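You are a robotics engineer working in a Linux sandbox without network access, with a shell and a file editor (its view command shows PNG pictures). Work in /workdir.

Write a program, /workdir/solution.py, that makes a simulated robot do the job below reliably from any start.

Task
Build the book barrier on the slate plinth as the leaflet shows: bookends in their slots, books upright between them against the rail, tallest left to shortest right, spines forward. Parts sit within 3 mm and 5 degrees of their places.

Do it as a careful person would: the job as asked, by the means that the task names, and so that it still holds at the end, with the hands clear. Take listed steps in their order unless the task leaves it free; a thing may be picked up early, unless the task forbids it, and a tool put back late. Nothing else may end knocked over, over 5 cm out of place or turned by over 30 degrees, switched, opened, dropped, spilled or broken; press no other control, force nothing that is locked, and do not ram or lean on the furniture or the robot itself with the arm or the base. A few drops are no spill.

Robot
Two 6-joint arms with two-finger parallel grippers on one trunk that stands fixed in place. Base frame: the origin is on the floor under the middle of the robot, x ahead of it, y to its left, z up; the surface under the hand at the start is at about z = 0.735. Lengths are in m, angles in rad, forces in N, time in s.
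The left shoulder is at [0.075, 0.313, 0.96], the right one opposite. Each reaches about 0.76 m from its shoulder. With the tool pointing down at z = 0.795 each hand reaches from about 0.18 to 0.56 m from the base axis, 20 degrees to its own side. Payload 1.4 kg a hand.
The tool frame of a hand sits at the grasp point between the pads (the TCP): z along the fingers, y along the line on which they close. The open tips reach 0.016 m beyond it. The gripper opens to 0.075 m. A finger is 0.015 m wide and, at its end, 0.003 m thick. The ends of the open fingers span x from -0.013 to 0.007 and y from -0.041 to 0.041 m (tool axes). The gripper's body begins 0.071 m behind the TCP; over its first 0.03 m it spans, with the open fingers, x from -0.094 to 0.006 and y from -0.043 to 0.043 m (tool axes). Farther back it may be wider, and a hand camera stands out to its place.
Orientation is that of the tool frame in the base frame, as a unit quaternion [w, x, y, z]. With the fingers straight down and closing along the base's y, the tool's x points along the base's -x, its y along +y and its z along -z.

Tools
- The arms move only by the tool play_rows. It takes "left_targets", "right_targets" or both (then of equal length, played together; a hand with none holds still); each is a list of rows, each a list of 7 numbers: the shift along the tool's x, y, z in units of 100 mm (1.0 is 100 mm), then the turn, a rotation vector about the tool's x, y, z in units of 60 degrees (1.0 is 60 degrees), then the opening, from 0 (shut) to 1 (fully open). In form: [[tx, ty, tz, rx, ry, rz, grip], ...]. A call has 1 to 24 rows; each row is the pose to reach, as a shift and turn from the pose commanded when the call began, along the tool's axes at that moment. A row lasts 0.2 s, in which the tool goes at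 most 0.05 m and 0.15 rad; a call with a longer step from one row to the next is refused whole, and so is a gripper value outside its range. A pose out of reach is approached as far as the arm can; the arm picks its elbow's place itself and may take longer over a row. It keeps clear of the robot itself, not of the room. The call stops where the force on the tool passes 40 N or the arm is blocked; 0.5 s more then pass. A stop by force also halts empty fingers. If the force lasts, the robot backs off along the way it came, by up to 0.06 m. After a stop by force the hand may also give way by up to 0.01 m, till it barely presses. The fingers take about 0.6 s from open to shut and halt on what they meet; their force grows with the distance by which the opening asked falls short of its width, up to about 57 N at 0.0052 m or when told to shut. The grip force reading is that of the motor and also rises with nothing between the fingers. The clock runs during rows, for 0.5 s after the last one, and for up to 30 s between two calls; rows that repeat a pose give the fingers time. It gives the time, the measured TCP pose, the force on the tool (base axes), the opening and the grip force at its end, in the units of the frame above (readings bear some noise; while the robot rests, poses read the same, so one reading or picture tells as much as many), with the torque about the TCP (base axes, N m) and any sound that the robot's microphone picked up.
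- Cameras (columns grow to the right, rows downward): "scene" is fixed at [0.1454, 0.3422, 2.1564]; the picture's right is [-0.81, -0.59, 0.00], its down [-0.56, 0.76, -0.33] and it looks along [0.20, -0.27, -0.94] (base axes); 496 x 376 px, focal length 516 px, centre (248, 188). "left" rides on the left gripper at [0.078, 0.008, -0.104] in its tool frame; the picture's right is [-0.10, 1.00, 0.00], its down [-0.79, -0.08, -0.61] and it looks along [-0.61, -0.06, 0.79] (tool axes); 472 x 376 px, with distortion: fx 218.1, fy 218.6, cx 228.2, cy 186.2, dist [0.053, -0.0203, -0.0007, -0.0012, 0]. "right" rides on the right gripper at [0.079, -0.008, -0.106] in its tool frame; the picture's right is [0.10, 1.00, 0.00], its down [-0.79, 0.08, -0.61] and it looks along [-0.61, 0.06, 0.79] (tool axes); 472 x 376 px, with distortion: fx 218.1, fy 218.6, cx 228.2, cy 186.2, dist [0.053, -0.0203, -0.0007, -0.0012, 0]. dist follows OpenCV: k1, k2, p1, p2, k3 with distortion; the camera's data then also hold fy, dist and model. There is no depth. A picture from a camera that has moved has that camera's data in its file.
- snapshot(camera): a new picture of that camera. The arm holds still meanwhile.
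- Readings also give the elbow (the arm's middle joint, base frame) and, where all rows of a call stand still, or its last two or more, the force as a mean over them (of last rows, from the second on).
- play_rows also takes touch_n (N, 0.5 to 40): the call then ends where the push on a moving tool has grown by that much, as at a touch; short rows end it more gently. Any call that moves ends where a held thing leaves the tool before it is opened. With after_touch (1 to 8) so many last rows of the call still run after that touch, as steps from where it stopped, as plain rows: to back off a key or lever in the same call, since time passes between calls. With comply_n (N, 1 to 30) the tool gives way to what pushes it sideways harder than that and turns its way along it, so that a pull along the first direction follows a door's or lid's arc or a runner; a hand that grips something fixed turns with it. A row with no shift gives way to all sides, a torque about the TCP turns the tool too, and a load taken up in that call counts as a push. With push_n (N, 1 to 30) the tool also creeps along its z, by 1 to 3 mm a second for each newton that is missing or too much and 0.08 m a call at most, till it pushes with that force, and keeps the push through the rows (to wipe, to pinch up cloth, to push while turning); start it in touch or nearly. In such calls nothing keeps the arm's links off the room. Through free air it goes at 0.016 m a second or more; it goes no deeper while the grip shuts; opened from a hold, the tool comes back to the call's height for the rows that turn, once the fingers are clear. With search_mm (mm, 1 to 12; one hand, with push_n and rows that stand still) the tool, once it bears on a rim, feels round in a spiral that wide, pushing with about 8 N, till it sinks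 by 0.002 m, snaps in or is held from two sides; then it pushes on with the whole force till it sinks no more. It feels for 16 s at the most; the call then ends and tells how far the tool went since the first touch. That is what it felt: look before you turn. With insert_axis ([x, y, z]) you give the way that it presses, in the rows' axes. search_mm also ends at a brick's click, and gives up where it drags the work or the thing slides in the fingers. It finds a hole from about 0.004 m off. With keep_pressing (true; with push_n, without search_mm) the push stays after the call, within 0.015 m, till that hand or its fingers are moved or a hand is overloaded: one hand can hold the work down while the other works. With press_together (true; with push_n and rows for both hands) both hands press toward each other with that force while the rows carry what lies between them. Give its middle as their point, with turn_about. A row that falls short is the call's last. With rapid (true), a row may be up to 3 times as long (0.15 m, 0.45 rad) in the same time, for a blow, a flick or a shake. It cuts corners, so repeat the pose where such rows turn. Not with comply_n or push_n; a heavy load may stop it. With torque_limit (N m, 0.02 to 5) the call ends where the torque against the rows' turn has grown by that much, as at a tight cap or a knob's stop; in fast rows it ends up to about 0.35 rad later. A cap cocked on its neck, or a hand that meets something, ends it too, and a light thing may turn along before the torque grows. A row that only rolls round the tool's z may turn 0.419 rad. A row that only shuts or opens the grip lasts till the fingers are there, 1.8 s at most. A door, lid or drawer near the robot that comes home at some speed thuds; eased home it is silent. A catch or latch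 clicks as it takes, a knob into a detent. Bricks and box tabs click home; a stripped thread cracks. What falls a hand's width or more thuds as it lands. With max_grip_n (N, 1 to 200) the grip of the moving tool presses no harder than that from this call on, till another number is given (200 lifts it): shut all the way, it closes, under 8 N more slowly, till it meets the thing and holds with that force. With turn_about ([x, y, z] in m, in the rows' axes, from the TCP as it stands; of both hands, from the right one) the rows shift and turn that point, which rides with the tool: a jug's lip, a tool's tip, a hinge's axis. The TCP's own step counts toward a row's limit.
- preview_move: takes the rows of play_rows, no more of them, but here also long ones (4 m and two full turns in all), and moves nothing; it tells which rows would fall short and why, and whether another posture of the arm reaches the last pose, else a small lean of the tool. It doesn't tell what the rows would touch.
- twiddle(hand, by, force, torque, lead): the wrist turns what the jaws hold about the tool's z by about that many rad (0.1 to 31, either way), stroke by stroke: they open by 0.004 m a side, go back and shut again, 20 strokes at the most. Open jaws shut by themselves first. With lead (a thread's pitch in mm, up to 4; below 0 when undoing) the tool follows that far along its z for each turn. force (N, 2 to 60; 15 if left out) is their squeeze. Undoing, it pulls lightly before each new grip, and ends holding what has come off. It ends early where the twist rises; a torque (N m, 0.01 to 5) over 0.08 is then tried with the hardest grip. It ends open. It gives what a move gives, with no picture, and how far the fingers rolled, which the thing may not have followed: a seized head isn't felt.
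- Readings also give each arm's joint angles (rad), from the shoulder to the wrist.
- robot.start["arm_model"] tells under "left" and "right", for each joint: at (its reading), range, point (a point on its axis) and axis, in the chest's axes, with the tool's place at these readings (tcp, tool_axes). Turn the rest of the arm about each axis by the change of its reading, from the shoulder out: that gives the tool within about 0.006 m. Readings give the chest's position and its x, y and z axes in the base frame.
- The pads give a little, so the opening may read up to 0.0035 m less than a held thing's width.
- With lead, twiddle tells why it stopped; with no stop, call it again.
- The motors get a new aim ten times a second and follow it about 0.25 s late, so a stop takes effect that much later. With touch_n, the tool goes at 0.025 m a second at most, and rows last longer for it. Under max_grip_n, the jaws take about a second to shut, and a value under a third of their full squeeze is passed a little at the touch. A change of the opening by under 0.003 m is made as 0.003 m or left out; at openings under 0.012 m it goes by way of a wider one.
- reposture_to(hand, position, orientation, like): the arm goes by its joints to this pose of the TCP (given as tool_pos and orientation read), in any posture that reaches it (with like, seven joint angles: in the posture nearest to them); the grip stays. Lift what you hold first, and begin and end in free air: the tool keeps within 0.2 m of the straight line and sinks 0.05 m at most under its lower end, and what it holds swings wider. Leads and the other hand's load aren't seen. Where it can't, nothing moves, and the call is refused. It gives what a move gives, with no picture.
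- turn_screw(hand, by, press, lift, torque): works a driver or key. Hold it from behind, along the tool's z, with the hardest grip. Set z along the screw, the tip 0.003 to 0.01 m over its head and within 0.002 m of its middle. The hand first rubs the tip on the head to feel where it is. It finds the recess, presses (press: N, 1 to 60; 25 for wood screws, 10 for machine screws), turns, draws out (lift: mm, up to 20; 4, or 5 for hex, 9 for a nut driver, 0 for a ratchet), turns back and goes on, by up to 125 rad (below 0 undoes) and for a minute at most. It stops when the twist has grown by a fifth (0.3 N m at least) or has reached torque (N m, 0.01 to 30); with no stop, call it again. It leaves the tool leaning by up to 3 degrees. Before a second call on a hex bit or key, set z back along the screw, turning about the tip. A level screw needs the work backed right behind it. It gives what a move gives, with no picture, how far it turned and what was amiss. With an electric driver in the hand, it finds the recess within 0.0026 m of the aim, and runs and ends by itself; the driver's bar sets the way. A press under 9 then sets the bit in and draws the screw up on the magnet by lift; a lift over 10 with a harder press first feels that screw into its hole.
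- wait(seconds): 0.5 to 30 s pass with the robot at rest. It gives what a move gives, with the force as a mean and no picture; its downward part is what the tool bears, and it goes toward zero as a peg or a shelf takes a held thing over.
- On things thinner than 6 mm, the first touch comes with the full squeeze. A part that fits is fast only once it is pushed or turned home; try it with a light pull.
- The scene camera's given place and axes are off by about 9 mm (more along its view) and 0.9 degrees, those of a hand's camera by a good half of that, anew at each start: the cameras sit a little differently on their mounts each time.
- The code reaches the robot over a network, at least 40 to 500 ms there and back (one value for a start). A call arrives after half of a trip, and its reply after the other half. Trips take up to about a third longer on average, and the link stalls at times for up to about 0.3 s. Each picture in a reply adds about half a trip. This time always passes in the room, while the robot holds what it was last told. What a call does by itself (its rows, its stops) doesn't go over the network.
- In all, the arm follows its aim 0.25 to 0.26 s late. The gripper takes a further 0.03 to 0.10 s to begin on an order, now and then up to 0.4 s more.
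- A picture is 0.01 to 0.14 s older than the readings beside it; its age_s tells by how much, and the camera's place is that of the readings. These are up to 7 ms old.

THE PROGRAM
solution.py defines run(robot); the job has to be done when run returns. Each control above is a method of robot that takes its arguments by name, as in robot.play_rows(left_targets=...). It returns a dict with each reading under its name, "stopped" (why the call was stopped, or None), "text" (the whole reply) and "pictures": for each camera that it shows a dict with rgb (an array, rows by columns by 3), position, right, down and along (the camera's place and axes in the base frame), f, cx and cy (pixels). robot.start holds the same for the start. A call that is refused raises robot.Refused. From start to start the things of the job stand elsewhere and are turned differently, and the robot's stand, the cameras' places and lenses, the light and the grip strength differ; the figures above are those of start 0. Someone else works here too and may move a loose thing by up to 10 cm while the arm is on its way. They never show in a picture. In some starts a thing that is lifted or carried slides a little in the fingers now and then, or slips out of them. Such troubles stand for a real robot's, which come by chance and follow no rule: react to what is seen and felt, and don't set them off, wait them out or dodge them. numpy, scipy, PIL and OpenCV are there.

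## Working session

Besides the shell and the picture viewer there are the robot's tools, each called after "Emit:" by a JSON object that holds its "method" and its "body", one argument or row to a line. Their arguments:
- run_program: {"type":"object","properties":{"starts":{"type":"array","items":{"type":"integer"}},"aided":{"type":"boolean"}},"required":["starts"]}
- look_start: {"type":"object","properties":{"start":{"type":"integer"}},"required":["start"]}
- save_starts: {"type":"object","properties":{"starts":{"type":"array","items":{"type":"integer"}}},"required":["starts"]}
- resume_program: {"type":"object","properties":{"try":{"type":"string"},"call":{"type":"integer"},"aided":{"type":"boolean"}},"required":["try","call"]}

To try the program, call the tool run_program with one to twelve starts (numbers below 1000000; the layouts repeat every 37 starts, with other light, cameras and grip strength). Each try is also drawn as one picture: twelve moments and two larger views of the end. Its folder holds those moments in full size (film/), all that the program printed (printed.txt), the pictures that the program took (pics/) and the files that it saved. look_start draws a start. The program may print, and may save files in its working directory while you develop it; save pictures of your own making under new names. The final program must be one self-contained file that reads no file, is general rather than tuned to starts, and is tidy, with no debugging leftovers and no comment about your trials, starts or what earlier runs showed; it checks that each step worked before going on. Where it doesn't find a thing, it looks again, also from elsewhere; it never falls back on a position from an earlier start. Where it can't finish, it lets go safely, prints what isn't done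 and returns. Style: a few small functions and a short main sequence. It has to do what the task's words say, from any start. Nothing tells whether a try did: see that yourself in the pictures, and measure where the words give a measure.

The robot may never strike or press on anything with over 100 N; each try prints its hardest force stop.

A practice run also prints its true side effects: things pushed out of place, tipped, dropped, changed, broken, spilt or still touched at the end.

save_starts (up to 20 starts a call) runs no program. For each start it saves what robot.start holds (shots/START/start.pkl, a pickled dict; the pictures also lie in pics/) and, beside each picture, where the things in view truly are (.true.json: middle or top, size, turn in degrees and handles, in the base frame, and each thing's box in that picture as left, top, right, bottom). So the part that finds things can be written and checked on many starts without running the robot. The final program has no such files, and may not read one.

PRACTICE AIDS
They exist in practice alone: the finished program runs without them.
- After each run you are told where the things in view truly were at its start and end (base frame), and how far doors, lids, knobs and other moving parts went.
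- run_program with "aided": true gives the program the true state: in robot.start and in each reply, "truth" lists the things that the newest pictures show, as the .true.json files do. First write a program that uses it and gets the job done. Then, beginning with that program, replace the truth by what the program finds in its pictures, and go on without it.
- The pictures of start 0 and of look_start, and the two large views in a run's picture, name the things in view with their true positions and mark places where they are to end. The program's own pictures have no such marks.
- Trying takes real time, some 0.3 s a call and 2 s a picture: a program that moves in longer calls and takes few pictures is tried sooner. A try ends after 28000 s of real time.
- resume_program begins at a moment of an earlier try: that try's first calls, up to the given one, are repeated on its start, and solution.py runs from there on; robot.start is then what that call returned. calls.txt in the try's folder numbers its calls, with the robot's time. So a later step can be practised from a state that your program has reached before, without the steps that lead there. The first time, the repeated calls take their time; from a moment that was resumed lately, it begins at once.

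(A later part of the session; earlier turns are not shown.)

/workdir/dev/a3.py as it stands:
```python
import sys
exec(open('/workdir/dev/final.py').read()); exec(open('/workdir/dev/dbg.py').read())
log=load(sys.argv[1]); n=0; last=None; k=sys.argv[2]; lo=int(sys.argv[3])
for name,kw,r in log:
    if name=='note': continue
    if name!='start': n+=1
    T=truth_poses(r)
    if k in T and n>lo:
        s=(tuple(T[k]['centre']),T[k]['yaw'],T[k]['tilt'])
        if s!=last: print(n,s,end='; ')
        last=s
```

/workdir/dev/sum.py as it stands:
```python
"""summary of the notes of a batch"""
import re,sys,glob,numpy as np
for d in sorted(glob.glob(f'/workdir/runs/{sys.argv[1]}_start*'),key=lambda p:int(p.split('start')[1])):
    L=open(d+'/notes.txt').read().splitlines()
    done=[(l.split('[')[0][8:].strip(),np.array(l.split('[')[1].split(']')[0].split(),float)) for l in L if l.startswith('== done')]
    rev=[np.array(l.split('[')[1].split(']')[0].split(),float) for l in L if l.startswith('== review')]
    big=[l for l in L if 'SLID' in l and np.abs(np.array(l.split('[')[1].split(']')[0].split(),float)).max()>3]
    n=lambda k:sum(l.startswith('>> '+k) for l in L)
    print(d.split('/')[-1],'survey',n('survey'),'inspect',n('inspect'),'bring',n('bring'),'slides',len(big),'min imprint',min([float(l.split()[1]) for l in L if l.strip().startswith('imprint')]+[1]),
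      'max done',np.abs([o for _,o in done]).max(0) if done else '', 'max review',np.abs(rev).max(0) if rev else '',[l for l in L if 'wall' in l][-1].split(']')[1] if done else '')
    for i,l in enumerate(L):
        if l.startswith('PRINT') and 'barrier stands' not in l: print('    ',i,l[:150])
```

```bash
cd /workdir; sed -n 290,398p dev/core.py; cat dev/dbg.py
```

```text
def camera_frame(picture):
    axes = np.transpose([picture["right"], picture["down"], picture["along"]])
    return frame(picture["position"], Rotation.from_matrix(axes).as_rotvec())


def colour_match(seen, paint):
    """From 0 to 1: whether these are the paint's colours, in more or less light and gloss."""
    hue, own = np.diff(seen), np.diff(paint)
    strength = ((hue * own).sum(-1) / ((own * own).sum(-1) + 1e-9)).clip(0.65, 1.35)
    off_hue = norm(hue - strength[..., None] * own, axis=-1) / (0.022 + 0.08 * norm(own, axis=-1))
    off_light = np.log((seen.mean(-1) + 0.1) / (paint.mean(-1) + 0.1)) / 0.33
    return np.exp(-0.5 * (off_hue ** 2 + off_light ** 2))


class View:
    """A picture of a hand camera."""

    def __init__(self, arm, picture, arms):
        self.arm, self.placed, rgb = arm, False, picture["rgb"].astype(np.float32)
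        self.focal = np.array([picture["f"], picture.get("fy", picture["f"])])
        self.centre, self.dist = np.array([picture["cx"], picture["cy"]]) - 0.5, picture.get("dist", [0] * 5)
        if arm.white is None:
            pixels = rgb.reshape(-1, 3)
            arm.white = np.median(pixels[pixels.sum(1) > np.percentile(pixels.sum(1), 75)], axis=0)
        self.image = cv2.GaussianBlur(rgb / arm.white.astype(np.float32), (0, 0), 0.6)
        self.colours = cv2.medianBlur(self.image, 3)
        grey = np.log(self.image.mean(2) + 0.1)
        self.detail = grey - gaussian_filter1d(grey, 4, axis=0)
        self.cover(arms)

    def cover(self, arms):
        """Marks the pixels that the hands leave free."""
        self.update()
        self.free = np.ones(self.image.shape[:2], np.uint8)
        for other in arms:
            for corners in other.solids():
                points = carry(other.tool(), corners)
                if (carry(inv(self.T), points)[:, 2] > 0.01).all():
                    cv2.fillConvexPoly(self.free, cv2.convexHull(self.project(points).astype(np.int32)), 0)
        self.free = cv2.erode(self.free, np.ones((9, 9), np.uint8))

    def update(self):
        self.T = self.arm.tool() @ self.arm.mount @ frame(self.arm.state[20:23], self.arm.state[23:])

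    def project(self, points):
        local = (points - self.T[:3, 3]) @ self.T[:3, :3]
        x, y = np.moveaxis(local[..., :2] / np.maximum(local[..., 2:], 1e-3), -1, 0).clip(-9, 9)
        k1, k2, p1, p2, k3 = self.dist
        r = np.minimum(x * x + y * y, 2.2)
        gain = 1 + r * (k1 + r * (k2 + r * k3))
        bent = [x * gain + 2 * p1 * x * y + p2 * (r + 2 * x * x), y * gain + p1 * (r + 2 * y * y) + 2 * p2 * x * y]
        return np.stack(bent, -1) * self.focal + self.centre

    def shows(self, pixels, masked=True):
        """Which of these pixels lie in the picture and are not covered by a hand."""
        height, width = self.free.shape
        u, v = np.moveaxis(pixels.round().astype(int), -1, 0)
        inside = (u > 3) & (u < width - 4) & (v > 3) & (v < height - 4)
        return inside & ((self.free[v * inside, u * inside] > 0) | (not masked))

    def visible(self, points, others):
        hidden = [other.hides(self.T[:3, 3], points) for other in others]
        return ~np.any(hidden, axis=0) if hidden else np.ones(len(points), bool)

    def likeness(self, spots, poses, others=()):
        """For each pose of these spots: how well their colours match where they show, and what share shows."""
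        points = spots[:, :3] @ poses[:, :3, :3].transpose(0, 2, 1) + poses[:, None, :3, 3]
        sight = self.T[:3, 3] - points
        area = (spots[:, 3:6] @ poses[:, :3, :3].transpose(0, 2, 1) * sight).sum(2).clip(0) / norm(sight, axis=2)
        pixels = self.project(points)
        shown = self.shows(pixels) & (area > 0)
        shown[shown] = self.visible(points[shown], others)
        u, v = np.moveaxis((pixels * shown[..., None]).round().astype(int), -1, 0)
        match = colour_match(self.colours[v, u], spots[:, 6:])
        seen = (area * shown).sum(1) + 1e-12
        return (match * area * shown).sum(1) / seen, seen / (area.sum(1) + 1e-9)

    def pattern(self, points):
        """The picture's fine detail at these points, scaled to length 1 along the last axis."""
        detail = cv2.remap(self.detail, self.project(points).astype(np.float32), None, cv2.INTER_LINEAR)
        return detail / (norm(detail, axis=-1, keepdims=True) + 1e-9)

    def edges(self, part, others):
        """The part's visible edge points: pixels, normals, and how a twist moves them along their normals."""
        T = part.pose()
        sight = carry(inv(T), self.T[:3, 3]) - part.edges[:, :3]
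        faces = (np.einsum("nd,nkd->nk", sight, part.edges[:, 6:12].reshape(-1, 2, 3)) > 0).sum(1)
        facing = (faces >= part.edges[:, 12]) & (faces <= part.edges[:, 13])
        points, along = carry(T, part.edges[:, :3]), part.edges[:, 3:6] @ T[:3, :3].T
        pixels = self.project(points)
        run = np.cumsum(norm(np.diff(pixels, axis=0, prepend=pixels[:1]), axis=1)) // 5
        shown = self.shows(pixels, bool(part.hulls)) & (norm(sight, axis=1) > (0.085 if part.hulls else 0))
        keep = np.flatnonzero(facing & shown & (np.diff(run, prepend=-1) > 0))
        keep = keep[self.visible(points[keep], [o for o in others if o is not part or len(o.hulls) > 1])]
        points, pixels = points[keep], pixels[keep]
        slopes = np.stack([self.project(points + 1e-5 * axis) - pixels for axis in np.eye(3)], 1) / 1e-5
        tangents = np.einsum("nk,nkd->nd", along[keep], slopes)
        normals = tangents[:, ::-1] * (-1, 1) / (norm(tangents, axis=1)[:, None] + 1e-9)
        pull = np.einsum("nkd,nd->nk", slopes, normals)
        return pixels, normals, np.c_[pull, np.cross(points, pull)], part.edge_ids[keep]

    def contrast(self, pixels, normals, reach):
        """The strength of edges across each normal, at half-pixel steps from -reach to reach."""
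        steps = np.arange(-reach - 1, reach + 1.1, 0.5)[:, None]
        tangents, profile = normals[:, ::-1] * (1, -1), 0
        for side in (-3, -1.5, 0, 1.5, 3):
            at = ((pixels + side * tangents)[:, None] + steps * normals[:, None]).astype(np.float32)
            profile += cv2.remap(self.image, at, None, cv2.INTER_LINEAR, borderMode=cv2.BORDER_REPLICATE) / 5
        return norm(profile[:, 4:] - profile[:, :-4], axis=2)
import pickle, time, os, sys, glob, re
np.set_printoptions(precision=4,suppress=True,linewidth=200)
def load(path):
    out=[]
    with open(path+'/log.pkl','rb') as f:
        while True:
            try: out.append(pickle.load(f))
            except Exception: return out
class Logged:
    def __init__(s,robot):
        s.robot=robot; s.start=robot.start; s.Refused=robot.Refused; s.f=open('log.pkl','wb'); s.n=0
        pickle.dump(('start',{},robot.start),s.f)
    def note(s,**kw): pickle.dump(('note',kw,None),s.f); s.f.flush()
    def __getattr__(s,name):
        def call(**kw):
            r=getattr(s.robot,name)(**kw); s.n+=1; s.last=r
            pickle.dump((name,kw,r),s.f); s.f.flush()
            return r
        return call
class Fake:
    def __init__(s,start): s.start=start
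def shots(path):
    log=load(path); last=log[0][2]; out=[]
    for n,kw,r in log[1:]:
        if r is None: continue
        if n=='snapshot': out.append((kw['camera'],r['pictures'][kw['camera']],last))
        elif 'left_tool_pos' in r: last=r
    return log[0][2],out
def layout(n):
    n%=37; dx,dy=(0,0) if n in (0,2,10,14,29) else (.05,0) if n in (1,9,13,16,19,21,26) else (.05,.05) if n in (22,27,32) else (0,.05)
    at=dict(black=(.437,-.249),white=(.437,.338),green=(.437,-.371),yellow=(.437,.216),blue=(.425,.399),pink=(.425,-.31),brown=(.425,.277),orange=(.425,-.188),plinth=(.43,.014),board=(.505,.014))
    at['left bookend']=(.6,.284); at['right bookend']=(.6,-.256)
    return {k:np.array([x+dx,y+dy]) for k,(x,y) in at.items()}
def draw(W,view,parts=None,s=2,gamma=0.7,text=''):
    im=cv2.resize((255*np.clip(view.image[:,:,::-1]*0.85,0,1)**gamma).astype(np.uint8),None,fx=s,fy=s,interpolation=cv2.INTER_CUBIC)
    for c in cv2.findContours(1-view.free,cv2.RETR_LIST,cv2.CHAIN_APPROX_SIMPLE)[0]: cv2.polylines(im,[(c*s).astype(np.int32)],True,(255,120,0),1)
    parts=W.known() if parts is None else parts
    if parts:
        px,nn,J,sh,bl,ow=W.outlines(view,parts)
        if len(px):
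            off,w=view.nearest_edges(px,nn,2)
            for uv,n,w_,o in zip(px,nn,w,off):
                t=np.array([n[1],-n[0]])*1.2; a=((uv-t+.5)*s-.5)*16; b=((uv+t+.5)*s-.5)*16
                cv2.line(im,tuple(a.astype(int)),tuple(b.astype(int)),(0,255,0) if w_>0.3 and abs(o)<0.8 else (0,0,255),1,cv2.LINE_AA,4)
    im=im[::-1,::-1].copy(); cv2.putText(im,text,(5,18),0,0.6,(0,255,255),1,cv2.LINE_AA); return im
def sheet(ims,ncol,path):
    ims=list(ims)
    while len(ims)%ncol: ims.append(np.zeros_like(ims[0]))
    cv2.imwrite(path,np.vstack([np.hstack(ims[i:i+ncol]) for i in range(0,len(ims),ncol)]))
LOG=None
def say(*a):
    global LOG
    if LOG is None: LOG=open('notes.txt','w')
    LOG.write(' '.join(map(str,a))+'\n'); LOG.flush()
def mmdeg(T): return np.round(coords(T)*np.repeat([1000,1/DEG],3),1)
def instrument():

    look0=World.look; move0=Arm.move; count=[0]
    def look(self,arm,*a,**k):
        v=look0(self,arm,*a,**k); n=self.robot.n
        cv2.imwrite(f'v{n:03d}.jpg',draw(self,v,text=f'{n} {arm.side}'),[1,88])
        say(f'#{n} look {arm.side} placed={v.placed}',' '.join(f'{p.name[:3]}{p.name[-1]}:{p.shown}/{p.fit:.2f}/{getattr(p,"match",0):.2f}'+('' if p.sure else '?') for p in self.known() if p.shown>8 and len(v.edges(p,self.known())[0])>8))
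        self.robot.note(n=n,x=self.x.copy(),P=self.P.astype(np.float32),parts={p.name:(p.T,p.holder and p.holder.side,p.known,p.sure) for p in self.parts.values()},white=arm.white)
        return v
    def play(self,aim,*a,**k):
        try: play0(self,aim,*a,**k)
        finally:
            T=self.tool(); goal=GOAL.pop(self.side,None)
            e='' if goal is None else f'err {np.round((T[:3,3]-goal[:3,3])*1000,1)} {np.round(coords(T@inv(goal))[3:]/DEG,1)}'
            extra=[l for l in self.reply['text'].splitlines() if not l.startswith(('time_s','left_','right_','chest','left joints','right joints','truth'))]
            say(f'#{self.robot.n} {self.side[0]} at {np.round(T[:3,3]*1000,1)}',e,'F',self.read('contact_force'),'g',self.read('grip_width'),*[l[:200] for l in extra])
    def move(self,goal,*a,**k): GOAL[self.side]=goal; move0(self,goal,*a,**k)
    def nudge(self,goal,*a,**k): GOAL[self.side]=goal; nudge0(self,goal,*a,**k)
    play0=Arm.play; nudge0=Arm.nudge; GOAL={}
    World.look=look; Arm.move=move; Arm.play=play; Arm.nudge=nudge
def checkpoint(W,name):
    r=W.robot; W.robot=None
    for a in W.arms.values(): a.robot=None
    st=dict(x=W.x.copy(),P=W.P.copy(),n=r.n,
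        parts={k:{f:(v.side if f=='holder' and v else vars(v) if f=='imprint' and v else v) for f,v in vars(p).items() if f not in('edges','edge_ids','hulls','spots','state','index','size')} for k,p in W.parts.items()},
        arms={k:{f:v for f,v in vars(a).items() if f not in('robot','state','index','outline')} for k,a in W.arms.items()},start=r.start)
    pickle.dump(st,open(f'ck_{name}.pkl','wb')); say(f'checkpoint {name} at call {r.n}')
    W.robot=r
    for a in W.arms.values(): a.robot=r
def restore(robot,path):
    st=pickle.load(open(path,'rb')); robot.start=st['start']; robot.n=st['n']; W=World(robot); W.x[:]=st['x']; W.P=st['P']
    for k,d in st['arms'].items(): vars(W.arms[k]).update(d)
    for k,d in st['parts'].items():
        vars(W.parts[k]).update(d); W.parts[k].holder=W.arms.get(d['holder'])
        if d.get('imprint'): W.parts[k].imprint=Imprint.__new__(Imprint); vars(W.parts[k].imprint).update(d['imprint'])
    return W
def truth_poses(reply):
    out={}
    t=reply.get('truth') or []
    if isinstance(t,dict): t=[x for v in t.values() for x in (v if isinstance(v,list) else [v])]
    for t in t:
        if not isinstance(t,dict) or 'name' not in t: continue
        n=t['name']
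        if 'bookend' in n: k='left bookend' if t['centre'][1]>0.04 else 'right bookend'
        elif 'pocket' in n: k=n.split()[0]
        elif 'plinth' in n: k='plinth'
        else: continue
        out[k]=t
    return out
TRUE={}
def compare(W,names=None):
    T=truth_poses(W.robot.last); 
    if 'plinth' in T: TRUE['plinth']=T['plinth']
    m=re.search(r'start(\d+)$',os.getcwd())
    if m and 'plinth' not in TRUE: TRUE['plinth']=dict(centre=[*layout(int(m[1]))['plinth'],0.77])
    if 'plinth' not in TRUE or not W.parts['plinth'].known: return
    o=np.array(TRUE['plinth']['centre'])*(1,1,0)+(0,0,BOARD_Z); back=inv(W.parts['plinth'].pose())
    for k,t in T.items():
        p=W.parts[k]
        if k=='plinth' or not p.known or (names and k not in names): continue
        E=back@p.pose(); c=carry(E,np.array([0,0,p.size[2]/2])); tr=np.array(t['centre'])-o
        say(f'      {k}: est {np.round(c*1000,1)} rot {mmdeg(E)[3:]}  true {np.round(tr*1000)} yaw {(t["yaw"]+180)%180-90:.1f} tilt {t["tilt"]}  diff {np.round((c-tr)*1000,1)}')
def replay(path):
    """yields (n, W, view) for each logged look, with the state after that look"""
    log=load(path); start=log[0][2]
    if 'left' not in start.get('pictures',{}) or 'right' not in start['pictures']: start=pickle.load(open(sorted(glob.glob(path+'/ck_*.pkl'))[0],'rb'))['start']
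    W=World(Fake(start)); last={s:start for s in W.arms}; snap=None
    for name,kw,r in log[1:]:
        if name=='snapshot': snap=(kw['camera'],r)
        elif name=='note':
            W.x[:]=kw['x']; W.P=kw['P'].astype(float)
            for k,(T,h,known,sure) in kw['parts'].items(): p=W.parts[k]; p.T,p.holder,p.known,p.sure=T,W.arms.get(h),known,sure
            for s,a in W.arms.items(): a.reply=last[s]; a.seen_at=a.joints()
            a=W.arms[snap[0]]; a.white=kw['white']; v=View(a,snap[1]['pictures'][snap[0]],W.arms.values()); v.reply=snap[1]
            yield kw['n'],W,v
        elif 'left_tool_pos' in r:
            for s in W.arms:
                if s+'_targets' in kw: last[s]=r

def hooks():
    g=globals(); instrument()
    def wrap(name,before=None,after=None):
        f=g[name]
        def w(*a,**k):
            say('>>',name,*[x.name for x in a if isinstance(x,Part)])
            if before: before(*a)
            try: r=f(*a,**k)
            except Trouble as t:
                say('!!',name,t); raise
            if after: after(*a)
            return r
        g[name]=w
    def done(W,part):
        say('== done',part.name,np.round(offset(W,part),1),f'cpu {time.process_time():.0f} wall {time.time()-T0:.0f}'); checkpoint(W,part.name.split()[0])
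    wrap('install',after=done)
    for n in ('survey','inspect','grip_book','grip_end','pick_up','bring','set_down','push','line_up','insert','put_back','let_go'): wrap(n)
    wrap('review',after=lambda W:[say('== review',k,np.round(offset(W,W.parts[k]),1),W.parts[k].fixed,W.parts[k].shown,round(W.parts[k].fit,2)) for k in PLACES])
    look1=World.look
    def look(self,arm,target=None,*a,**k):
        v=look1(self,arm,target,*a,**k)
        for p in self.known():
            if p.holder is arm or p is target:
                if self.plinth.known and abs(offset(self,p)[1])<40: say('      off',p.name,np.round(offset(self,p),1))
                compare(self,[p.name])
        return v
    World.look=look
    find0=Imprint.find
    def find(self,view,part):
        was=inv(view.arm.tool())@part.pose(); r=find0(self,view,part)
        say(f'      imprint {r[0]:.2f}','' if r[1] is None else f'SLID {mmdeg(inv(was)@r[1])}'); return r
    Imprint.find=find
    search0=search
    def srch(views,part,others):
        r=search0(views,part,others); say('      search',part.name,[(round(float(m),2),*np.round(T[:2,3],3).tolist()) for m,T in r]); return r
    g['search']=srch
    p0=print
    def pr(*a,**k): p0(*a,**k); say('PRINT',*a)
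    g['print']=pr
T0=time.time()
```

```bash
cd /workdir; python dev/sum.py 029 | cut -c1-260; ls runs | tail -15
```

```text
029_start44 survey 20 inspect 13 bring 2 slides 1 min imprint 0.17 max done [0.  0.2 0.5 0.1 0.1 0.2] max review   cpu 23 wall 160
     141 PRINT Starting over with the black: the black has slipped in the fingers.
     237 PRINT Starting over with the black: cannot find the black.
     343 PRINT Starting over with the black: cannot find the black.
     433 PRINT Starting over with the black: cannot find the black.
     536 PRINT Starting over with the black: cannot find the black.
     640 PRINT Starting over with the black: cannot find the black.
     642 PRINT Stopped: the black could not be placed.
     644 PRINT Not seen in place: black, white, green, yellow, blue, pink, brown, orange, right bookend.
029_start45 survey 1 inspect 12 bring 11 slides 4 min imprint 0.68 max done [0.  1.4 0.4 0.3 0.4 0.2] max review [1.7 1.5 1.2 0.1 0.5 0.5]  cpu 118 wall 903
029_start50 survey 1 inspect 12 bring 11 slides 0 min imprint 0.84 max done [0.1 0.8 0.6 0.2 0.6 0.2] max review [1.9 1.4 1.  0.2 0.5 0.5]  cpu 98 wall 792
029_start51 survey 20 inspect 32 bring 11 slides 3 min imprint 0.93 max done [0.1 1.  0.5 0.3 0.2 0.2] max review   cpu 95 wall 749
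     861 PRINT Starting over with the right bookend: stopped in row 9 (right hand): the held thing left the tool; the commanded pose is now the measured one.
     980 PRINT Starting over with the right bookend: cannot find the right bookend.
     1114 PRINT Starting over with the right bookend: cannot find the right bookend.
     1248 PRINT Starting over with the right bookend: cannot find the right bookend.
     1382 PRINT Starting over with the right bookend: cannot find the right bookend.
     1516 PRINT Starting over with the right bookend: cannot find the right bookend.
     1518 PRINT Stopped: the right bookend could not be placed.
     1521 PRINT Not seen in place: right bookend.
029_start52 survey 7 inspect 23 bring 11 slides 0 min imprint 0.83 max done [0.  1.7 0.6 0.4 0.3 0.4] max review [1.3 1.7 0.7 0.2 0.4 0.7]  cpu 134 wall 916
     349 PRINT Starting over with the white: cannot find the white.
029_start53 survey 1 inspect 13 bring 11 slides 0 min imprint 0.87 max done [0.1 0.9 0.7 0.1 0.3 0.4] max review [1.4 1.8 1.  0.1 0.6 0.5]  cpu 111 wall 912
029_start54 survey 1 inspect 12 bring 11 slides 0 min imprint 0.86 max done [0.4 1.1 0.4 0.2 0.6 0.3] max review [1.7 1.2 0.9 0.1 0.6 0.4]  cpu 110 wall 859
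029_start55 survey 1 inspect 15 bring 13 slides 3 min imprint 0.11 max done [0.1 1.  0.8 0.5 0.4 0.5] max review [1.4 1.8 0.8 0.2 0.4 0.7]  cpu 105 wall 887
     66 PRINT Starting over with the left bookend: stopped in row 3 (left hand): the held thing left the tool; the commanded pose is now the measured one.
     92 PRINT Starting over with the left bookend: the left bookend has slipped in the fingers.
     640 PRINT Starting over with the pink: stopped in row 4 (right hand): the held thing left the tool; the commanded pose is now the measured one.
029_start56 survey 1 inspect 8 bring 6 slides 1 min imprint 0.92 max done [0.1 0.4 0.8 0.  0.1 0.1] max review   cpu 60 wall 430
     374 PRINT Starting over with the green: stopped in row 10 (right hand): the held thing left the tool; the commanded pose is now the measured one.
     489 PRINT Starting over with the yellow: the left arm is held back.
     493 PRINT Starting over with the yellow: the left arm is held back.
     499 PRINT Starting over with the yellow: the left arm is held back.
     504 PRINT Starting over with the yellow: the left arm is held back.
     511 PRINT Starting over with the yellow: the left arm is held back.
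     517 PRINT Starting over with the yellow: the left arm is held back.
     519 PRINT Stopped: the yellow could not be placed.
     526 PRINT Not seen in place: yellow, blue, pink, brown, orange, right bookend.
029_start57 survey 1 inspect 13 bring 11 slides 0 min imprint 0.82 max done [0.1 1.7 0.2 0.2 0.3 0.4] max review [1.4 1.6 0.8 0.1 0.5 0.5]  cpu 109 wall 982
029_start58 survey 1 inspect 12 bring 11 slides 2 min imprint 0.93 max done [0.1 0.9 0.6 0.3 0.3 0.4] max review [1.6 1.9 1.  0.1 0.6 0.6]  cpu 119 wall 1005
029_start60 survey 20 inspect 33 bring 12 slides 20 min imprint 0.56 max done [0.  1.  0.5 0.3 0.2 0.1] max review   cpu 100 wall 752
     459 PRINT Starting over with the yellow: stopped in row 7 (left hand): the held thing left the tool; the commanded pose is now the measured one.
     1090 PRINT Starting over with the right bookend: stopped in row 4 (right hand): the held thing left the tool; the commanded pose is now the measured one.
     1216 PRINT Starting over with the right bookend: cannot find the right bookend.
     1357 PRINT Starting over with the right bookend: cannot find the right bookend.
     1500 PRINT Starting over with the right bookend: cannot find the right bookend.
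     1644 PRINT Starting over with the right bookend: cannot find the right bookend.
     1786 PRINT Starting over with the right bookend: cannot find the right bookend.
     1788 PRINT Stopped: the right bookend could not be placed.
     1791 PRINT Not seen in place: right bookend.
028_start48
028_start49
028_start59
029_start44
029_start45
029_start50
029_start51
029_start52
029_start53
029_start54
029_start55
029_start56
029_start57
029_start58
029_start60
```

```bash
cd /workdir; sed -n 118,152p runs/029_start44/notes.txt | cut -c1-250; echo ------; sed -n 455,520p runs/029_start56/notes.txt | cut -c1-250
```

```text
#65 l at [ 299.7  380.3 1029.4] err [-0.3  0.3 -0.6] [-0.  -0.1  0.1] F [-0.4 -0.1 -0.3] g 0.075
#66 r at [ 299.5 -379.9 1028. ] err [-0.5  0.1 -2. ] [0.1 0.4 0.1] F [ 0.6 -0.7  1. ] g 0.075
>> inspect black
#67 r at [ 335.6 -199.4  966.9] err [-2.4 -0.1 -2.1] [0.2 0.2 0.4] F [-0.7 -0.4 -1. ] g 0.075
#68 look right placed=True plih:141/0.93/0.60 blak:116/0.78/0.42 gren:137/0.79/0.65 pink:116/0.84/0.76 orae:129/0.75/0.48
      black: est [   8.  -263.3   93. ] rot [0.  0.  0.2]  true [   7. -263.   93.] yaw 0.0 tilt 0  diff [ 1.  -0.3  0. ]
#69 r at [ 342.1 -199.   931.9] err [1.6 0.8 0.3] [0.  0.3 0.1] F [ 0.2 -0.4  0.6] g 0.075
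#70 r at [ 341.4 -199.4  866.1] err [0.9 0.4 2.1] [ 0.2 -0.  -0. ] F [ 0.  -0.4  1.7] g 0.046
>> grip_book black
#71 look right placed=True plih:125/0.76/0.54 blak:109/0.83/0.19 gren:143/0.59/0.54 pink:123/0.83/0.52 orae:122/0.60/0.22
      black: est [   8.  -263.2   93. ] rot [0.  0.  0.2]  true [   7. -263.   93.] yaw 0.0 tilt 0  diff [ 1.  -0.2  0. ]
#72 r at [ 372.9 -200.   851.7] err [-1.6 -0.5 -0.3] [-0.1  0.1 -0. ] F [-0.5 -0.9  0.3] g 0.046
>> pick_up black
#73 r at [ 373.5 -200.1  851.6]  F [-0.2  0.5  0.5] g 0.0298
#74 look right placed=True plih:111/0.75/0.45 blak:75/0.73/0.18? gren:101/0.62/0.49 pink:143/0.83/0.58 orae:149/0.61/0.23
      black: est [   8.4 -262.7   92.8] rot [0.1 0.2 0.3]  true [   7. -263.   93.] yaw 0.0 tilt 0  diff [ 1.4  0.3 -0.2]
#75 r at [ 373.1 -199.3  866.1] err [-0.1 -0.2 -1.1] [ 0.   0.2 -0. ] F [ 0.  -0.5 -3.9] g 0.0298
      imprint 0.95 
#76 look right placed=True plih:113/0.94/0.51 blak:76/0.75/0.32? gren:97/0.71/0.59 pink:139/0.88/0.74 orae:159/0.58/0.26
      black: est [   7.3 -262.5  106.2] rot [0.2 0.5 0.2]  true [   6. -263.  106.] yaw 0.0 tilt 0  diff [1.3 0.5 0.2]
>> bring black
#77 r at [ 373.8 -199.1 1005.9] err [ 1.5 -0.2 -1.4] [ 0.1 -0.4 -0.2] F [-0.4  0.1 -5.1] g 0.0296
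      imprint 0.17 SLID [11.2 -0.   1.7  0.  -6.4  0. ]
!! bring the black has slipped in the fingers
PRINT Starting over with the black: the black has slipped in the fingers.
>> put_back black
#79 r at [ 361.7 -203.2  983.6] err [-11.2  -3.7 -14. ] [-1.5  3.9  0.1] F [ 0.3  0.1 -3. ] g 0.0296
#80 r at [ 360.1 -203.7  958.1] err [-12.8  -4.2 -15.5] [-1.5  4.3  0.2] F [-0.5 -0.7 -3.3] g 0.0296
#81 r at [ 362.  -202.9  937.4] err [-10.9  -3.4 -10.7] [-1.2  3.3  0.2] F [-0.3  0.  -1.7] g 0.0296
#82 r at [ 374.2 -202.4  934.6] err [ 1.3 -2.9  7.2] [-1.1 -0.7 -0.1] F [ 0.4 -1.   3.2] g 0.0297
#83 r at [ 376.8 -202.2  934.2] err [ 3.9 -2.7  9.6] [-1.1 -1.2 -0.3] F [-0.6 -0.7  3.9] g 0.0296
#84 r at [ 376.8 -202.2  934.6] err [ 0.  -0.   0.4] [-0.2 -0.2  0.1] F [ 0.7 -0.9 -1. ] g 0.0296
>> let_go black
#85 r at [ 376.9 -202.1  934.4]  F [ 0.  -0.2  0.3] g 0.0456
#86 r at [ 377.4 -202.4  969. ] err [ 0.5 -0.3 -1.7] [-0.2  0.3 -0.1] F [ 0.   0.2 -0.5] g 0.0456
------
      green: est [  0.2  36.6 109. ] rot [ 0.  0. -0.]  true [ -2.  37. 109.] yaw 0.0 tilt 0  diff [ 2.2 -0.4 -0. ]
== done green [-0.  -0.2  0.   0.   0.   0. ] cpu 60 wall 430
checkpoint green at call 236
>> install yellow
#237 r at [387.5  49.2 978.5] err [ 0.  -1.  -3.3] [-0.5  0.4 -0.1] F [-0.7 -1.9 -2.7] g 0.0118
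#238 r at [ 298.7 -376.9 1028.2] err [-1.3  3.1 -1.8] [-0.2  0.  -0.1] F [-0.3  0.  -0.6] g 0.0747
>> inspect yellow
#239 l at [388.4 220.1 964.6] err [-5.4  3.  -4.4] [-0.  -0.5  0.1] F [-0.7  1.2 -0.5] g 0.0751
#240 look left placed=True plih:91/0.50/0.35 blak:112/0.55/0.44 whie:109/0.76/0.31 gren:105/0.71/0.52 yelw:135/0.80/0.58 blue:130/0.69/0.66 bron:115/0.73/0.61 lefd:74/0.68/0.55 rigd:11/0.44/0.56
      yellow: est [  8.6 202.   81. ] rot [ 0.  0. -1.]  true [  7. 202.  81.] yaw 0.0 tilt 0  diff [ 1.6 -0.  -0. ]
#241 l at [394.2 219.3 918.9] err [-1.2  2.2 -4.7] [-0.1 -0.2  0.5] F [ 0.8 -0.3  0.3] g 0.0751
#242 l at [396.4 219.4 864.7] err [1.  2.3 0.7] [-0.1 -0.9  0.3] F [0.  0.5 0.2] g 0.04
>> grip_book yellow
#243 look left placed=True plih:81/0.39/0.37 blak:113/0.50/0.46 whie:123/0.69/0.35 gren:50/0.90/0.52 yelw:153/0.82/0.34 blue:63/0.80/0.65 bron:114/0.69/0.52 lefd:77/0.70/0.43
      yellow: est [  9.6 201.7  81. ] rot [ 0.   0.  -1.2]  true [  7. 202.  81.] yaw 0.0 tilt 0  diff [ 2.6 -0.3 -0. ]
#244 l at [427.5 219.1 850.8] err [-2.9  2.6 -1.2] [ 0.1 -0.4  0. ] F [-1.6  0.6  1. ] g 0.04
#245 l at [430.4 217.5 851.4] err [-0.   1.  -0.6] [-0.  -0.6 -0. ] F [-0.6 -0.2  1.1] g 0.04
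>> pick_up yellow
#246 l at [430.9 217.  852.2]  F [-0.5 -0.2  0.2] g 0.0237
#247 look left placed=True plih:91/0.52/0.38 blak:83/0.26/0.46 yelw:63/0.97/0.53? blue:59/0.95/0.58 bron:142/0.75/0.53 lefd:108/0.72/0.55
      yellow: est [  9.3 203.3  80.7] rot [-0.2 -0.  -1. ]  true [  7. 203.  81.] yaw 0.0 tilt 0  diff [ 2.3  0.3 -0.3]
#248 l at [428.3 218.9 864.5] err [-2.7  1.  -3.8] [ 0.1 -0.4  0.2] F [ 1.7 -0.2 -2.3] g 0.0237
      imprint 0.99 
#249 look left placed=True plih:87/0.40/0.30 blak:92/0.36/0.42 yelw:63/0.98/0.47? blue:56/0.90/0.52 bron:132/0.80/0.48 lefd:116/0.73/0.51
      yellow: est [  6.7 204.7  91.9] rot [-0.1 -0.2 -0.8]  true [  4. 204.  93.] yaw 0.0 tilt 0  diff [ 2.7  0.7 -1.1]
>> bring yellow
#250 l at [425.1 222.  894.5] err [-3.2  3.  -5. ] [ 0.1 -0.2  0.2] F [-0.1  0.4 -2.8] g 0.0237
      imprint 0.98 
#251 look left placed=True plih:58/0.42/0.35 blak:75/0.33/0.55 yelw:63/0.96/0.53? blue:64/0.66/0.49 bron:138/0.81/0.48 lefd:128/0.69/0.57
      yellow: est [  3.  206.2 122.9] rot [-0.  -0.4 -0.8]  true [  1. 206. 124.] yaw 0.0 tilt 0  diff [ 2.   0.2 -1.1]
#252 l at [418.9 193.4 912.4] err [11.2  3.4 12.9] [-0.2 -4.   0.6] F [1.1 1.3 0.7] g 0.0237
#253 l at [416.6 188.8 911.5] err [ 8.8 -1.2 12. ] [-0.6 -3.5  0.8] F [-0.3  1.4  1. ] g 0.0237
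#254 l at [416.7 188.4 911.7] err [ 8.9 -1.6 12.2] [-0.6 -3.   0.8] F [1.1 1.  1.7] g 0.0237
#255 l at [416.1 189.1 910.7] err [ 8.3 -0.9 11.2] [-0.5 -2.4  0.5] F [-1.1  1.1  4.4] g 0.0237
!! bring the left arm is held back
PRINT Starting over with the yellow: the left arm is held back.
>> put_back yellow
#256 l at [439.2 184.8 910.7] err [23.2 -4.3 32.3] [-2.1 -7.7  0.8] F [-2.1  0.4  6. ] g 0.0237
!! put_back the left arm is held back
PRINT Starting over with the yellow: the left arm is held back.
>> put_back yellow
#257 l at [440.5 186.6 916.6] err [ 1.3  1.8 -0.6] [-0.  -0.9  0.1] F [ 0.8 -0.5 -2.8] g 0.0237
#258 l at [435.4 204.3 913.3] err [ 0.2  3.8 -4. ] [-0.1 -0.6  0.4] F [-1.3  0.  -2.7] g 0.0237
#259 l at [456.6 197.2 912.3] err [21.4 -3.4 33.9] [-1.9 -7.4  0.3] F [-1.9 -0.1  6.3] g 0.0233
!! put_back the left arm is held back
PRINT Starting over with the yellow: the left arm is held back.
>> put_back yellow
#260 l at [473.7 195.  911.4] err [17.1 -2.2 31.9] [-1.5 -6.8  0.7] F [-4.6  0.6  5.4] g 0.0233
#261 l at [473.5 194.5 910. ] err [16.9 -2.7 30.5] [-1.4 -6.7  0.4] F [-3.2  0.1  8.1] g 0.0233
!! put_back the left arm is held back
PRINT Starting over with the yellow: the left arm is held back.
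>> put_back yellow
#262 l at [472.2 196.6 917.7] err [-1.2  2.1 -3.4] [-0.1 -0.5  0.1] F [ 0.4  0.1 -4.3] g 0.0233
#263 l at [448.9 208.  914.1] err [-3.5  2.6 -7. ] [ 0.1 -0.3  0. ] F [-0.2 -0.3 -4. ] g 0.0233
#264 l at [470.  202.9 911.8] err [17.7 -2.5 30.6] [-1.6 -6.9  0.5] F [-3.9  0.2  8. ] g 0.0233
#265 l at [469.5 202.9 911.2] err [17.2 -2.5 30. ] [-1.6 -6.7  0.3] F [-1.4 -0.6  6.4] g 0.0233
!! put_back the left arm is held back
PRINT Starting over with the yellow: the left arm is held back.
>> put_back yellow
#266 l at [479.5 202.1 911.4] err [10.  -0.9 22.6] [-1.  -5.2  0.5] F [-1.1  0.2  3.1] g 0.0233
#267 l at [480.  202.5 910.7] err [10.5 -0.4 21.9] [-1.1 -4.8  0.2] F [-2.   0.5  5.4] g 0.0233
#268 l at [480.2 201.3 910.2] err [10.7 -1.7 21.4] [-1.  -4.5  0. ] F [-3.1  0.4  7. ] g 0.0233
!! put_back the left arm is held back
PRINT Starting over with the yellow: the left arm is held back.
!! install the yellow could not be placed
PRINT Stopped: the yellow could not be placed.
```

```bash
cd /workdir; sed -n 835,868p runs/029_start51/notes.txt | cut -c1-250; echo ------; sed -n 1055,1098p runs/029_start60/notes.txt | cut -c1-250; ls runs/029_start44 | head -30
```

```text
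#430 r at [ 606.5 -259.6  899.9] err [-0.2  0.8 -0.1] [-0.1  0.1  0.1] F [-0.9 -0.4  1.1] g 0.04
>> pick_up right bookend
#431 r at [ 606.7 -260.   900. ]  F [-1.4 -0.2  0.5] g 0.0178
#432 look right placed=False rigd:72/0.84/0.77?
      right bookend: est [ 168.9 -271.5   83.3] rot [-0.1 -0.1  0.4]  true [ 170. -269.   83.] yaw 0.0 tilt 1  diff [-1.1 -2.5  0.3]
#433 r at [ 608.8 -258.2  910.1] err [ 1.8  1.2 -6.6] [ 0.3  0.1 -0. ] F [ 0.2 -0.5 -6. ] g 0.0178
      imprint 0.97 
#434 look right placed=False rigd:71/0.90/0.85?
      right bookend: est [ 171.  -269.8   92.8] rot [ 0.1 -0.   0.5]  true [ 170. -269.   89.] yaw 0.0 tilt 1  diff [ 1.  -0.8  3.8]
>> insert right bookend
>> bring right bookend
#435 r at [ 610.9 -257.3  921.1] err [ 2.   0.7 -4.3] [ 0.3 -0.   0.1] F [-1.3  0.1 -6.1] g 0.0178
      imprint 0.97 
#436 look right placed=False rigd:71/0.93/0.83?
      right bookend: est [ 173.2 -268.6  103.8] rot [ 0.4 -0.   0.7]  true [ 173. -268.  100.] yaw 0.0 tilt 0  diff [ 0.2 -0.6  3.8]
#437 r at [ 427.1 -253.8  925.6] err [1.9 2.1 0.2] [ 0.6 -0.3  0.4] F [-2.2 -0.8 -6.7] g 0.0178
      imprint 0.96 
#438 look right placed=True plih:65/0.76/0.22 bron:18/0.63/0.17 orae:74/0.79/0.44 rigd:71/0.91/0.67?
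      right bookend: est [ -11.9 -266.8  106.9] rot [0.6 0.1 0.4]  true [ -10. -267.  107.] yaw 0.0 tilt 0  diff [-1.9  0.2 -0.1]
#439 r at [ 427.  -253.4  948.6] err [ 1.8  2.5 -1.3] [ 0.5 -0.3  0.1] F [-1.6 -0.2 -5.9] g 0.0178
      imprint 0.96 SLID [-1.   0.  -0.5  0.   0.4  0. ]
#440 look right placed=True plih:43/0.68/0.55 bron:17/0.62/0.39 orae:66/0.86/0.48 rigd:71/0.93/0.66?
      right bookend: est [ -10.6 -266.1  131.6] rot [ 0.3 -0.1  0.2]  true [  -9. -266.  131.] yaw -1.0 tilt 1  diff [-1.6 -0.1  0.6]
>> bring right bookend
#441 r at [ 441.2 -142.1  975.9] err [ 14.9 -10.2  26. ] [ 2.6 -5.7 -0.1] F [-1.9 -1.8 -0.5] g 0.0 stopped in row 9 (right hand): the held thing left the tool; the commanded pose is now the measured one
!! bring stopped in row 9 (right hand): the held thing left the tool; the commanded pose is now the measured one
!! insert stopped in row 9 (right hand): the held thing left the tool; the commanded pose is now the measured one
PRINT Starting over with the right bookend: stopped in row 9 (right hand): the held thing left the tool; the commanded pose is now the measured one.
>> put_back right bookend
>> let_go right bookend
#442 r at [ 440.9 -142.7  975.7]  F [-0.2  0.2 -0.4] g 0.0341
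#443 r at [ 300.1 -380.4 1027. ] err [ 0.1 -0.4 -3. ] [-0.2  0.1 -0.2] F [-0.4  0.4 -0.4] g 0.075
>> inspect right bookend
#444 r at [ 392.5 -184.2  952.1] err [-3.4  0.3 -1.9] [-0.1  0.6 -0.4] F [-1.4 -0.2 -0.5] g 0.075
------
#542 r at [440.5 -68.  948.7] err [-0.7 -1.8  0.6] [-0.  -0.4 -0.1] F [ 0.6 -0.7 -1.8] g 0.0174
#543 r at [445.4 -84.1 945. ] err [ 4.2 -9.  -0.3] [-1.6 -1.1 -1.5] F [-1.  -0.7 -3.3] g 0.0174
      imprint 0.56 SLID [-3.9 -0.   0.3 -0.   0.8 -0. ]
#544 look right placed=True yelw:14/0.49/0.00 blue:41/0.69/0.32 pink:66/0.65/0.35 bron:97/0.32/0.59 orae:120/0.84/0.45 rigd:73/0.84/0.81?
      off right bookend [ -2.2 -11.6  15.4   5.4   3.6  -1.2]
      right bookend: est [  -1.9 -138.9  108.4] rot [ 5.4  3.6 -1.2]  true [   3. -139.  107.] yaw -4.0 tilt 5  diff [-4.9  0.1  1.4]
#545 r at [457.6 -73.7 950. ] err [ 8.4 -9.8  5. ] [-0.7 -2.4 -1.9] F [-1.9 -0.7 -3.1] g 0.0174
#546 r at [452.2 -63.  949.2] err [ 9.3 -5.5  6.8] [ 0.  -2.4 -1.6] F [ 0.1 -0.2 -3. ] g 0.0174
#547 r at [446.9 -57.9 948.6] err [10.3 -3.6  8.1] [ 0.3 -2.7 -1.1] F [ 1.2  0.  -0.8] g 0.0174
      imprint 0.71 SLID [-10.2  -0.    2.2  -0.    2.9   0. ]
#548 look right placed=True yelw:27/0.49/0.04 blue:53/0.71/0.16 pink:78/0.73/0.35 bron:95/0.34/0.58 orae:111/0.75/0.50 rigd:69/0.72/0.82?
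      off right bookend [10.  -6.5 14.   0.2  0.2 -1.3]
      right bookend: est [   5.5 -126.2  107.5] rot [ 0.2  0.2 -1.3]  true [   8. -127.  107.] yaw -4.0 tilt 2  diff [-2.5  0.8  0.5]
#549 r at [449.6 -57.8 947.4] err [12.1 -3.5  8.5] [ 0.5 -3.3 -2. ] F [ 0.6 -0.5 -1.7] g 0.0174
      imprint 0.70 SLID [-11.3  -0.    2.1  -0.    3.4   0. ]
#550 look right placed=True gren:13/0.44/0.00 yelw:33/0.43/0.05 blue:57/0.64/0.00 pink:78/0.76/0.28 bron:89/0.43/0.57 orae:71/0.82/0.50 rigd:66/0.64/0.67?
      off right bookend [10.1 -2.  13.6  0.5 -0.4 -0.3]
      right bookend: est [   4.8 -122.2  107.1] rot [ 0.5 -0.4 -0.3]  true [   9. -123.  107.] yaw -3.0 tilt 2  diff [-4.2  0.8  0.1]
#551 r at [448.5 -55.3 947.1] err [ 8.  -2.6  8.5] [ 0.5 -2.3 -1.2] F [-1.3 -0.7 -3.1] g 0.0174
      imprint 0.71 SLID [-1.   0.   1.6 -0.   0.2  0. ]
#552 look right placed=True yelw:28/0.47/0.09 blue:54/0.52/0.00 pink:77/0.76/0.32 bron:82/0.44/0.56 orae:57/0.84/0.50 rigd:66/0.63/0.56?
      off right bookend [14.8  1.3 13.4  0.6 -1.9 -2.6]
      right bookend: est [   7.2 -118.9  106.8] rot [ 0.6 -1.9 -2.6]  true [   9. -120.  107.] yaw -5.0 tilt 2  diff [-1.8  1.1 -0.2]
#553 r at [445.2 -53.5 946.3] err [ 5.4 -0.2  8.7] [ 0.6 -2.  -0.9] F [2.  0.4 0.8] g 0.0174
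      imprint 0.70 
#554 look right placed=True yelw:33/0.43/0.08 blue:59/0.61/0.00 pink:81/0.77/0.25 bron:87/0.41/0.58 orae:58/0.88/0.55 rigd:68/0.63/0.54?
      off right bookend [12.9  1.6 13.5  0.6 -1.9 -1. ]
      right bookend: est [   5.3 -118.6  107. ] rot [ 0.6 -1.9 -1. ]  true [   7. -120.  107.] yaw -4.0 tilt 2  diff [-1.7  1.4 -0. ]
#555 r at [445.1 -55.  955.6] err [-0.9 -0.8 -9.4] [ 0.1  0.4 -0.3] F [-0.5  0.1 -6. ] g 0.0174
#556 r at [444.2 -88.6 958.7] err [ 0.7  3.8 -5.6] [ 0.8 -0.   0.1] F [-0.7  0.2 -5.4] g 0.0174
      imprint 0.73 SLID [19.7  0.  -3.4  0.  -6.4 -0. ]
#557 look right placed=True yelw:19/0.51/0.06 blue:43/0.71/0.24 pink:71/0.72/0.31 bron:95/0.50/0.60 orae:106/0.73/0.39 rigd:68/0.61/0.84?
      off right bookend [ 9.2 -5.7 24.1  8.6 -2.   0. ]
      right bookend: est [   1.5 -137.4  116.6] rot [ 8.6 -2.   0. ]  true [   5. -139.  115.] yaw -2.0 tilt 7  diff [-3.5  1.6  1.6]
#558 r at [457.  -73.7 979.9] err [13.1 10.  26.3] [ 3.6 -5.5 -0.3] F [-0.7 -1.1 -0.3] g 0.0 stopped in row 4 (right hand): the held thing left the tool; the commanded pose is now the measured one
!! insert stopped in row 4 (right hand): the held thing left the tool; the commanded pose is now the measured one
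PRINT Starting over with the right bookend: stopped in row 4 (right hand): the held thing left the tool; the commanded pose is now the measured one.
>> put_back right bookend
>> let_go right bookend
#559 r at [456.5 -73.4 979.5]  F [ 0.3 -0.1 -0.5] g 0.0339
#560 r at [ 299.5 -380.4 1025.9] err [-0.5 -0.4 -4.1] [ 0.   0.4 -0.2] F [-0.6 -0.5 -0.3] g 0.0748
>> inspect right bookend
#561 r at [393.2 -90.3 977.8] err [ 0.9 -2.6 -0.2] [-0.1 -0.  -0.4] F [-0.8 -1.5 -1.8] g 0.0748
#562 look right placed=True plih:34/0.12/0.39 blak:129/0.64/0.18 whie:132/0.68/0.34 gren:129/0.62/0.30 yelw:127/0.64/0.22 blue:123/0.44/0.20 pink:117/0.53/0.39 bron:107/0.81/0.46 orae:85/0.54/0.49 rigd:84/0.35/0.73?
calls.txt
ck_left.pkl
film
film.png
log.pkl
notes.txt
pics
printed.txt
solution.py
v004.jpg
v006.jpg
v008.jpg
v010.jpg
v013.jpg
v015.jpg
v017.jpg
v019.jpg
v021.jpg
v023.jpg
v026.jpg
v031.jpg
v036.jpg
v038.jpg
v040.jpg
v042.jpg
v044.jpg
v046.jpg
v048.jpg
v050.jpg
v055.jpg
```

```bash
cd /workdir; python dev/a3.py runs/029_start44 black 70 | head -20 | cut -c1-200; python dev/a3.py runs/029_start56 yellow 244 | head -30 | cut -c1-200; python dev/a3.py runs/029_start60 "right bookend" 520 | head -50 | cut -c1-200; cat dev/mm.py; ls runs/029_start44/pics | head -40 | tr '\n' ' '
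```

```text
71 ((0.437, -0.199, 0.837), -90.0, 0); 75 ((0.436, -0.199, 0.85), -90.0, 0); 77 ((0.413, -0.199, 0.923), -89.0, 35); 79 ((0.395, -0.206, 0.898), -89.0, 39); 80 ((0.393, -0.206, 0.872), -89.0, 39); 81 
245 ((0.487, 0.216, 0.825), -90.0, 0); 246 ((0.487, 0.217, 0.825), -90.0, 0); 248 ((0.484, 0.218, 0.836), -90.0, 0); 249 ((0.484, 0.218, 0.837), -90.0, 0); 250 ((0.481, 0.22, 0.868), -90.0, 0); 252 ((
521 ((0.434, -0.077, 0.863), -91.0, 7); 522 ((0.434, -0.072, 0.855), -91.0, 7); 523 ((0.435, -0.069, 0.854), -92.0, 7); 524 ((0.435, -0.068, 0.853), -92.0, 7); 525 ((0.434, -0.079, 0.851), -93.0, 4); 
import numpy as np, cv2, sys
out=sys.argv[1]; ncol=int(sys.argv[2]); sc=float(sys.argv[3]); rot=int(sys.argv[4])
ims=[]
for f in sys.argv[5:]:
    im=cv2.imread(f)
    if rot: im=im[::-1,::-1].copy()
    im=cv2.resize(im,None,fx=sc,fy=sc,interpolation=cv2.INTER_CUBIC if sc>=1 else cv2.INTER_AREA)
    if ims and im.shape!=ims[0].shape: im=cv2.resize(im,ims[0].shape[1::-1])
    cv2.putText(im,f.split('/')[-1][:-4],(5,15),0,0.5,(0,255,255),1)
    ims.append(im)
while len(ims)%ncol: ims.append(np.zeros_like(ims[0]))
cv2.imwrite(out,np.vstack([np.hstack(ims[i:i+ncol]) for i in range(0,len(ims),ncol)]))
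000_left.json 000_left.png 000_right.json 000_right.png 000_scene.json 000_scene.png 005_left.json 005_left.png 007_left.json 007_left.png 010_left.json 010_left.png 012_left.json 012_left.png 016_right.json 016_right.png 018_right.json 018_right.png 020_right.json 020_right.png 023_right.json 023_right.png 026_right.json 026_right.png 028_left.json 028_left.png 032_left.json 032_left.png 038_left.json 038_left.png 044_left.json 044_left.png 046_left.json 046_left.png 049_left.json 049_left.png 051_left.json 051_left.png 053_left.json 053_left.png 
```

```bash
cd /workdir; python dev/a3.py runs/029_start44 black 70 | tr ';' '\n' | head -16 | cut -c1-100; python dev/a3.py runs/029_start56 yellow 244 | tr ';' '\n' | head -24 | cut -c1-100; ls runs/029_start44/pics | grep png | sed -n 24,34p | tr '\n' ' '; ls runs/029_start44/film
```

```text
71 ((0.437, -0.199, 0.837), -90.0, 0)
 75 ((0.436, -0.199, 0.85), -90.0, 0)
 77 ((0.413, -0.199, 0.923), -89.0, 35)
 79 ((0.395, -0.206, 0.898), -89.0, 39)
 80 ((0.393, -0.206, 0.872), -89.0, 39)
 81 ((0.396, -0.205, 0.852), -89.0, 39)
 82 ((0.404, -0.205, 0.851), -90.0, 43)
 83 ((0.405, -0.205, 0.85), -90.0, 43)
 85 ((0.458, -0.207, 0.8), -88.0, 90)
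 
245 ((0.487, 0.216, 0.825), -90.0, 0)
 246 ((0.487, 0.217, 0.825), -90.0, 0)
 248 ((0.484, 0.218, 0.836), -90.0, 0)
 249 ((0.484, 0.218, 0.837), -90.0, 0)
 250 ((0.481, 0.22, 0.868), -90.0, 0)
 252 ((0.474, 0.202, 0.826), -90.0, 5)
 253 ((0.472, 0.197, 0.826), -90.0, 4)
 256 ((0.501, 0.186, 0.829), -90.0, 4)
 257 ((0.502, 0.188, 0.834), -89.0, 5)
 258 ((0.489, 0.205, 0.826), -91.0, 2)
 259 ((0.518, 0.195, 0.83), -90.0, 6)
 260 ((0.543, 0.191, 0.835), -89.0, 11)
 261 ((0.543, 0.191, 0.835), -90.0, 11)
 262 ((0.541, 0.192, 0.839), -90.0, 11)
 263 ((0.503, 0.208, 0.827), -90.0, 1)
 264 ((0.535, 0.2, 0.832), -90.0, 8)
 266 ((0.551, 0.198, 0.836), -90.0, 13)
 269 ((0.559, 0.196, 0.838), -90.0, 16)
 270 ((0.563, 0.195, 0.838), -90.0, 16)
 272 ((0.563, 0.195, 0.837), -90.0, 16)
 
067_left.png 072_left.png 078_left.png 083_right.png 087_right.png 090_right.png 093_right.png 095_right.png 108_right.png 112_right.png 114_right.png 00_0s.png
01_23s.png
02_68s.png
03_92s.png
04_121s.png
05_172s.png
06_218s.png
07_303s.png
08_377s.png
09_466s.png
10_641s.png
11_683s.png
```

```bash
cd /workdir; python dev/mm.py /tmp/a.png 3 1.2 1 runs/029_start44/pics/{087,090,093,095,108,112}_right.png; python dev/mm.py /tmp/b.png 2 0.8 0 runs/029_start44/film/0{3,4}*.png
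```

```text
(no output)
```

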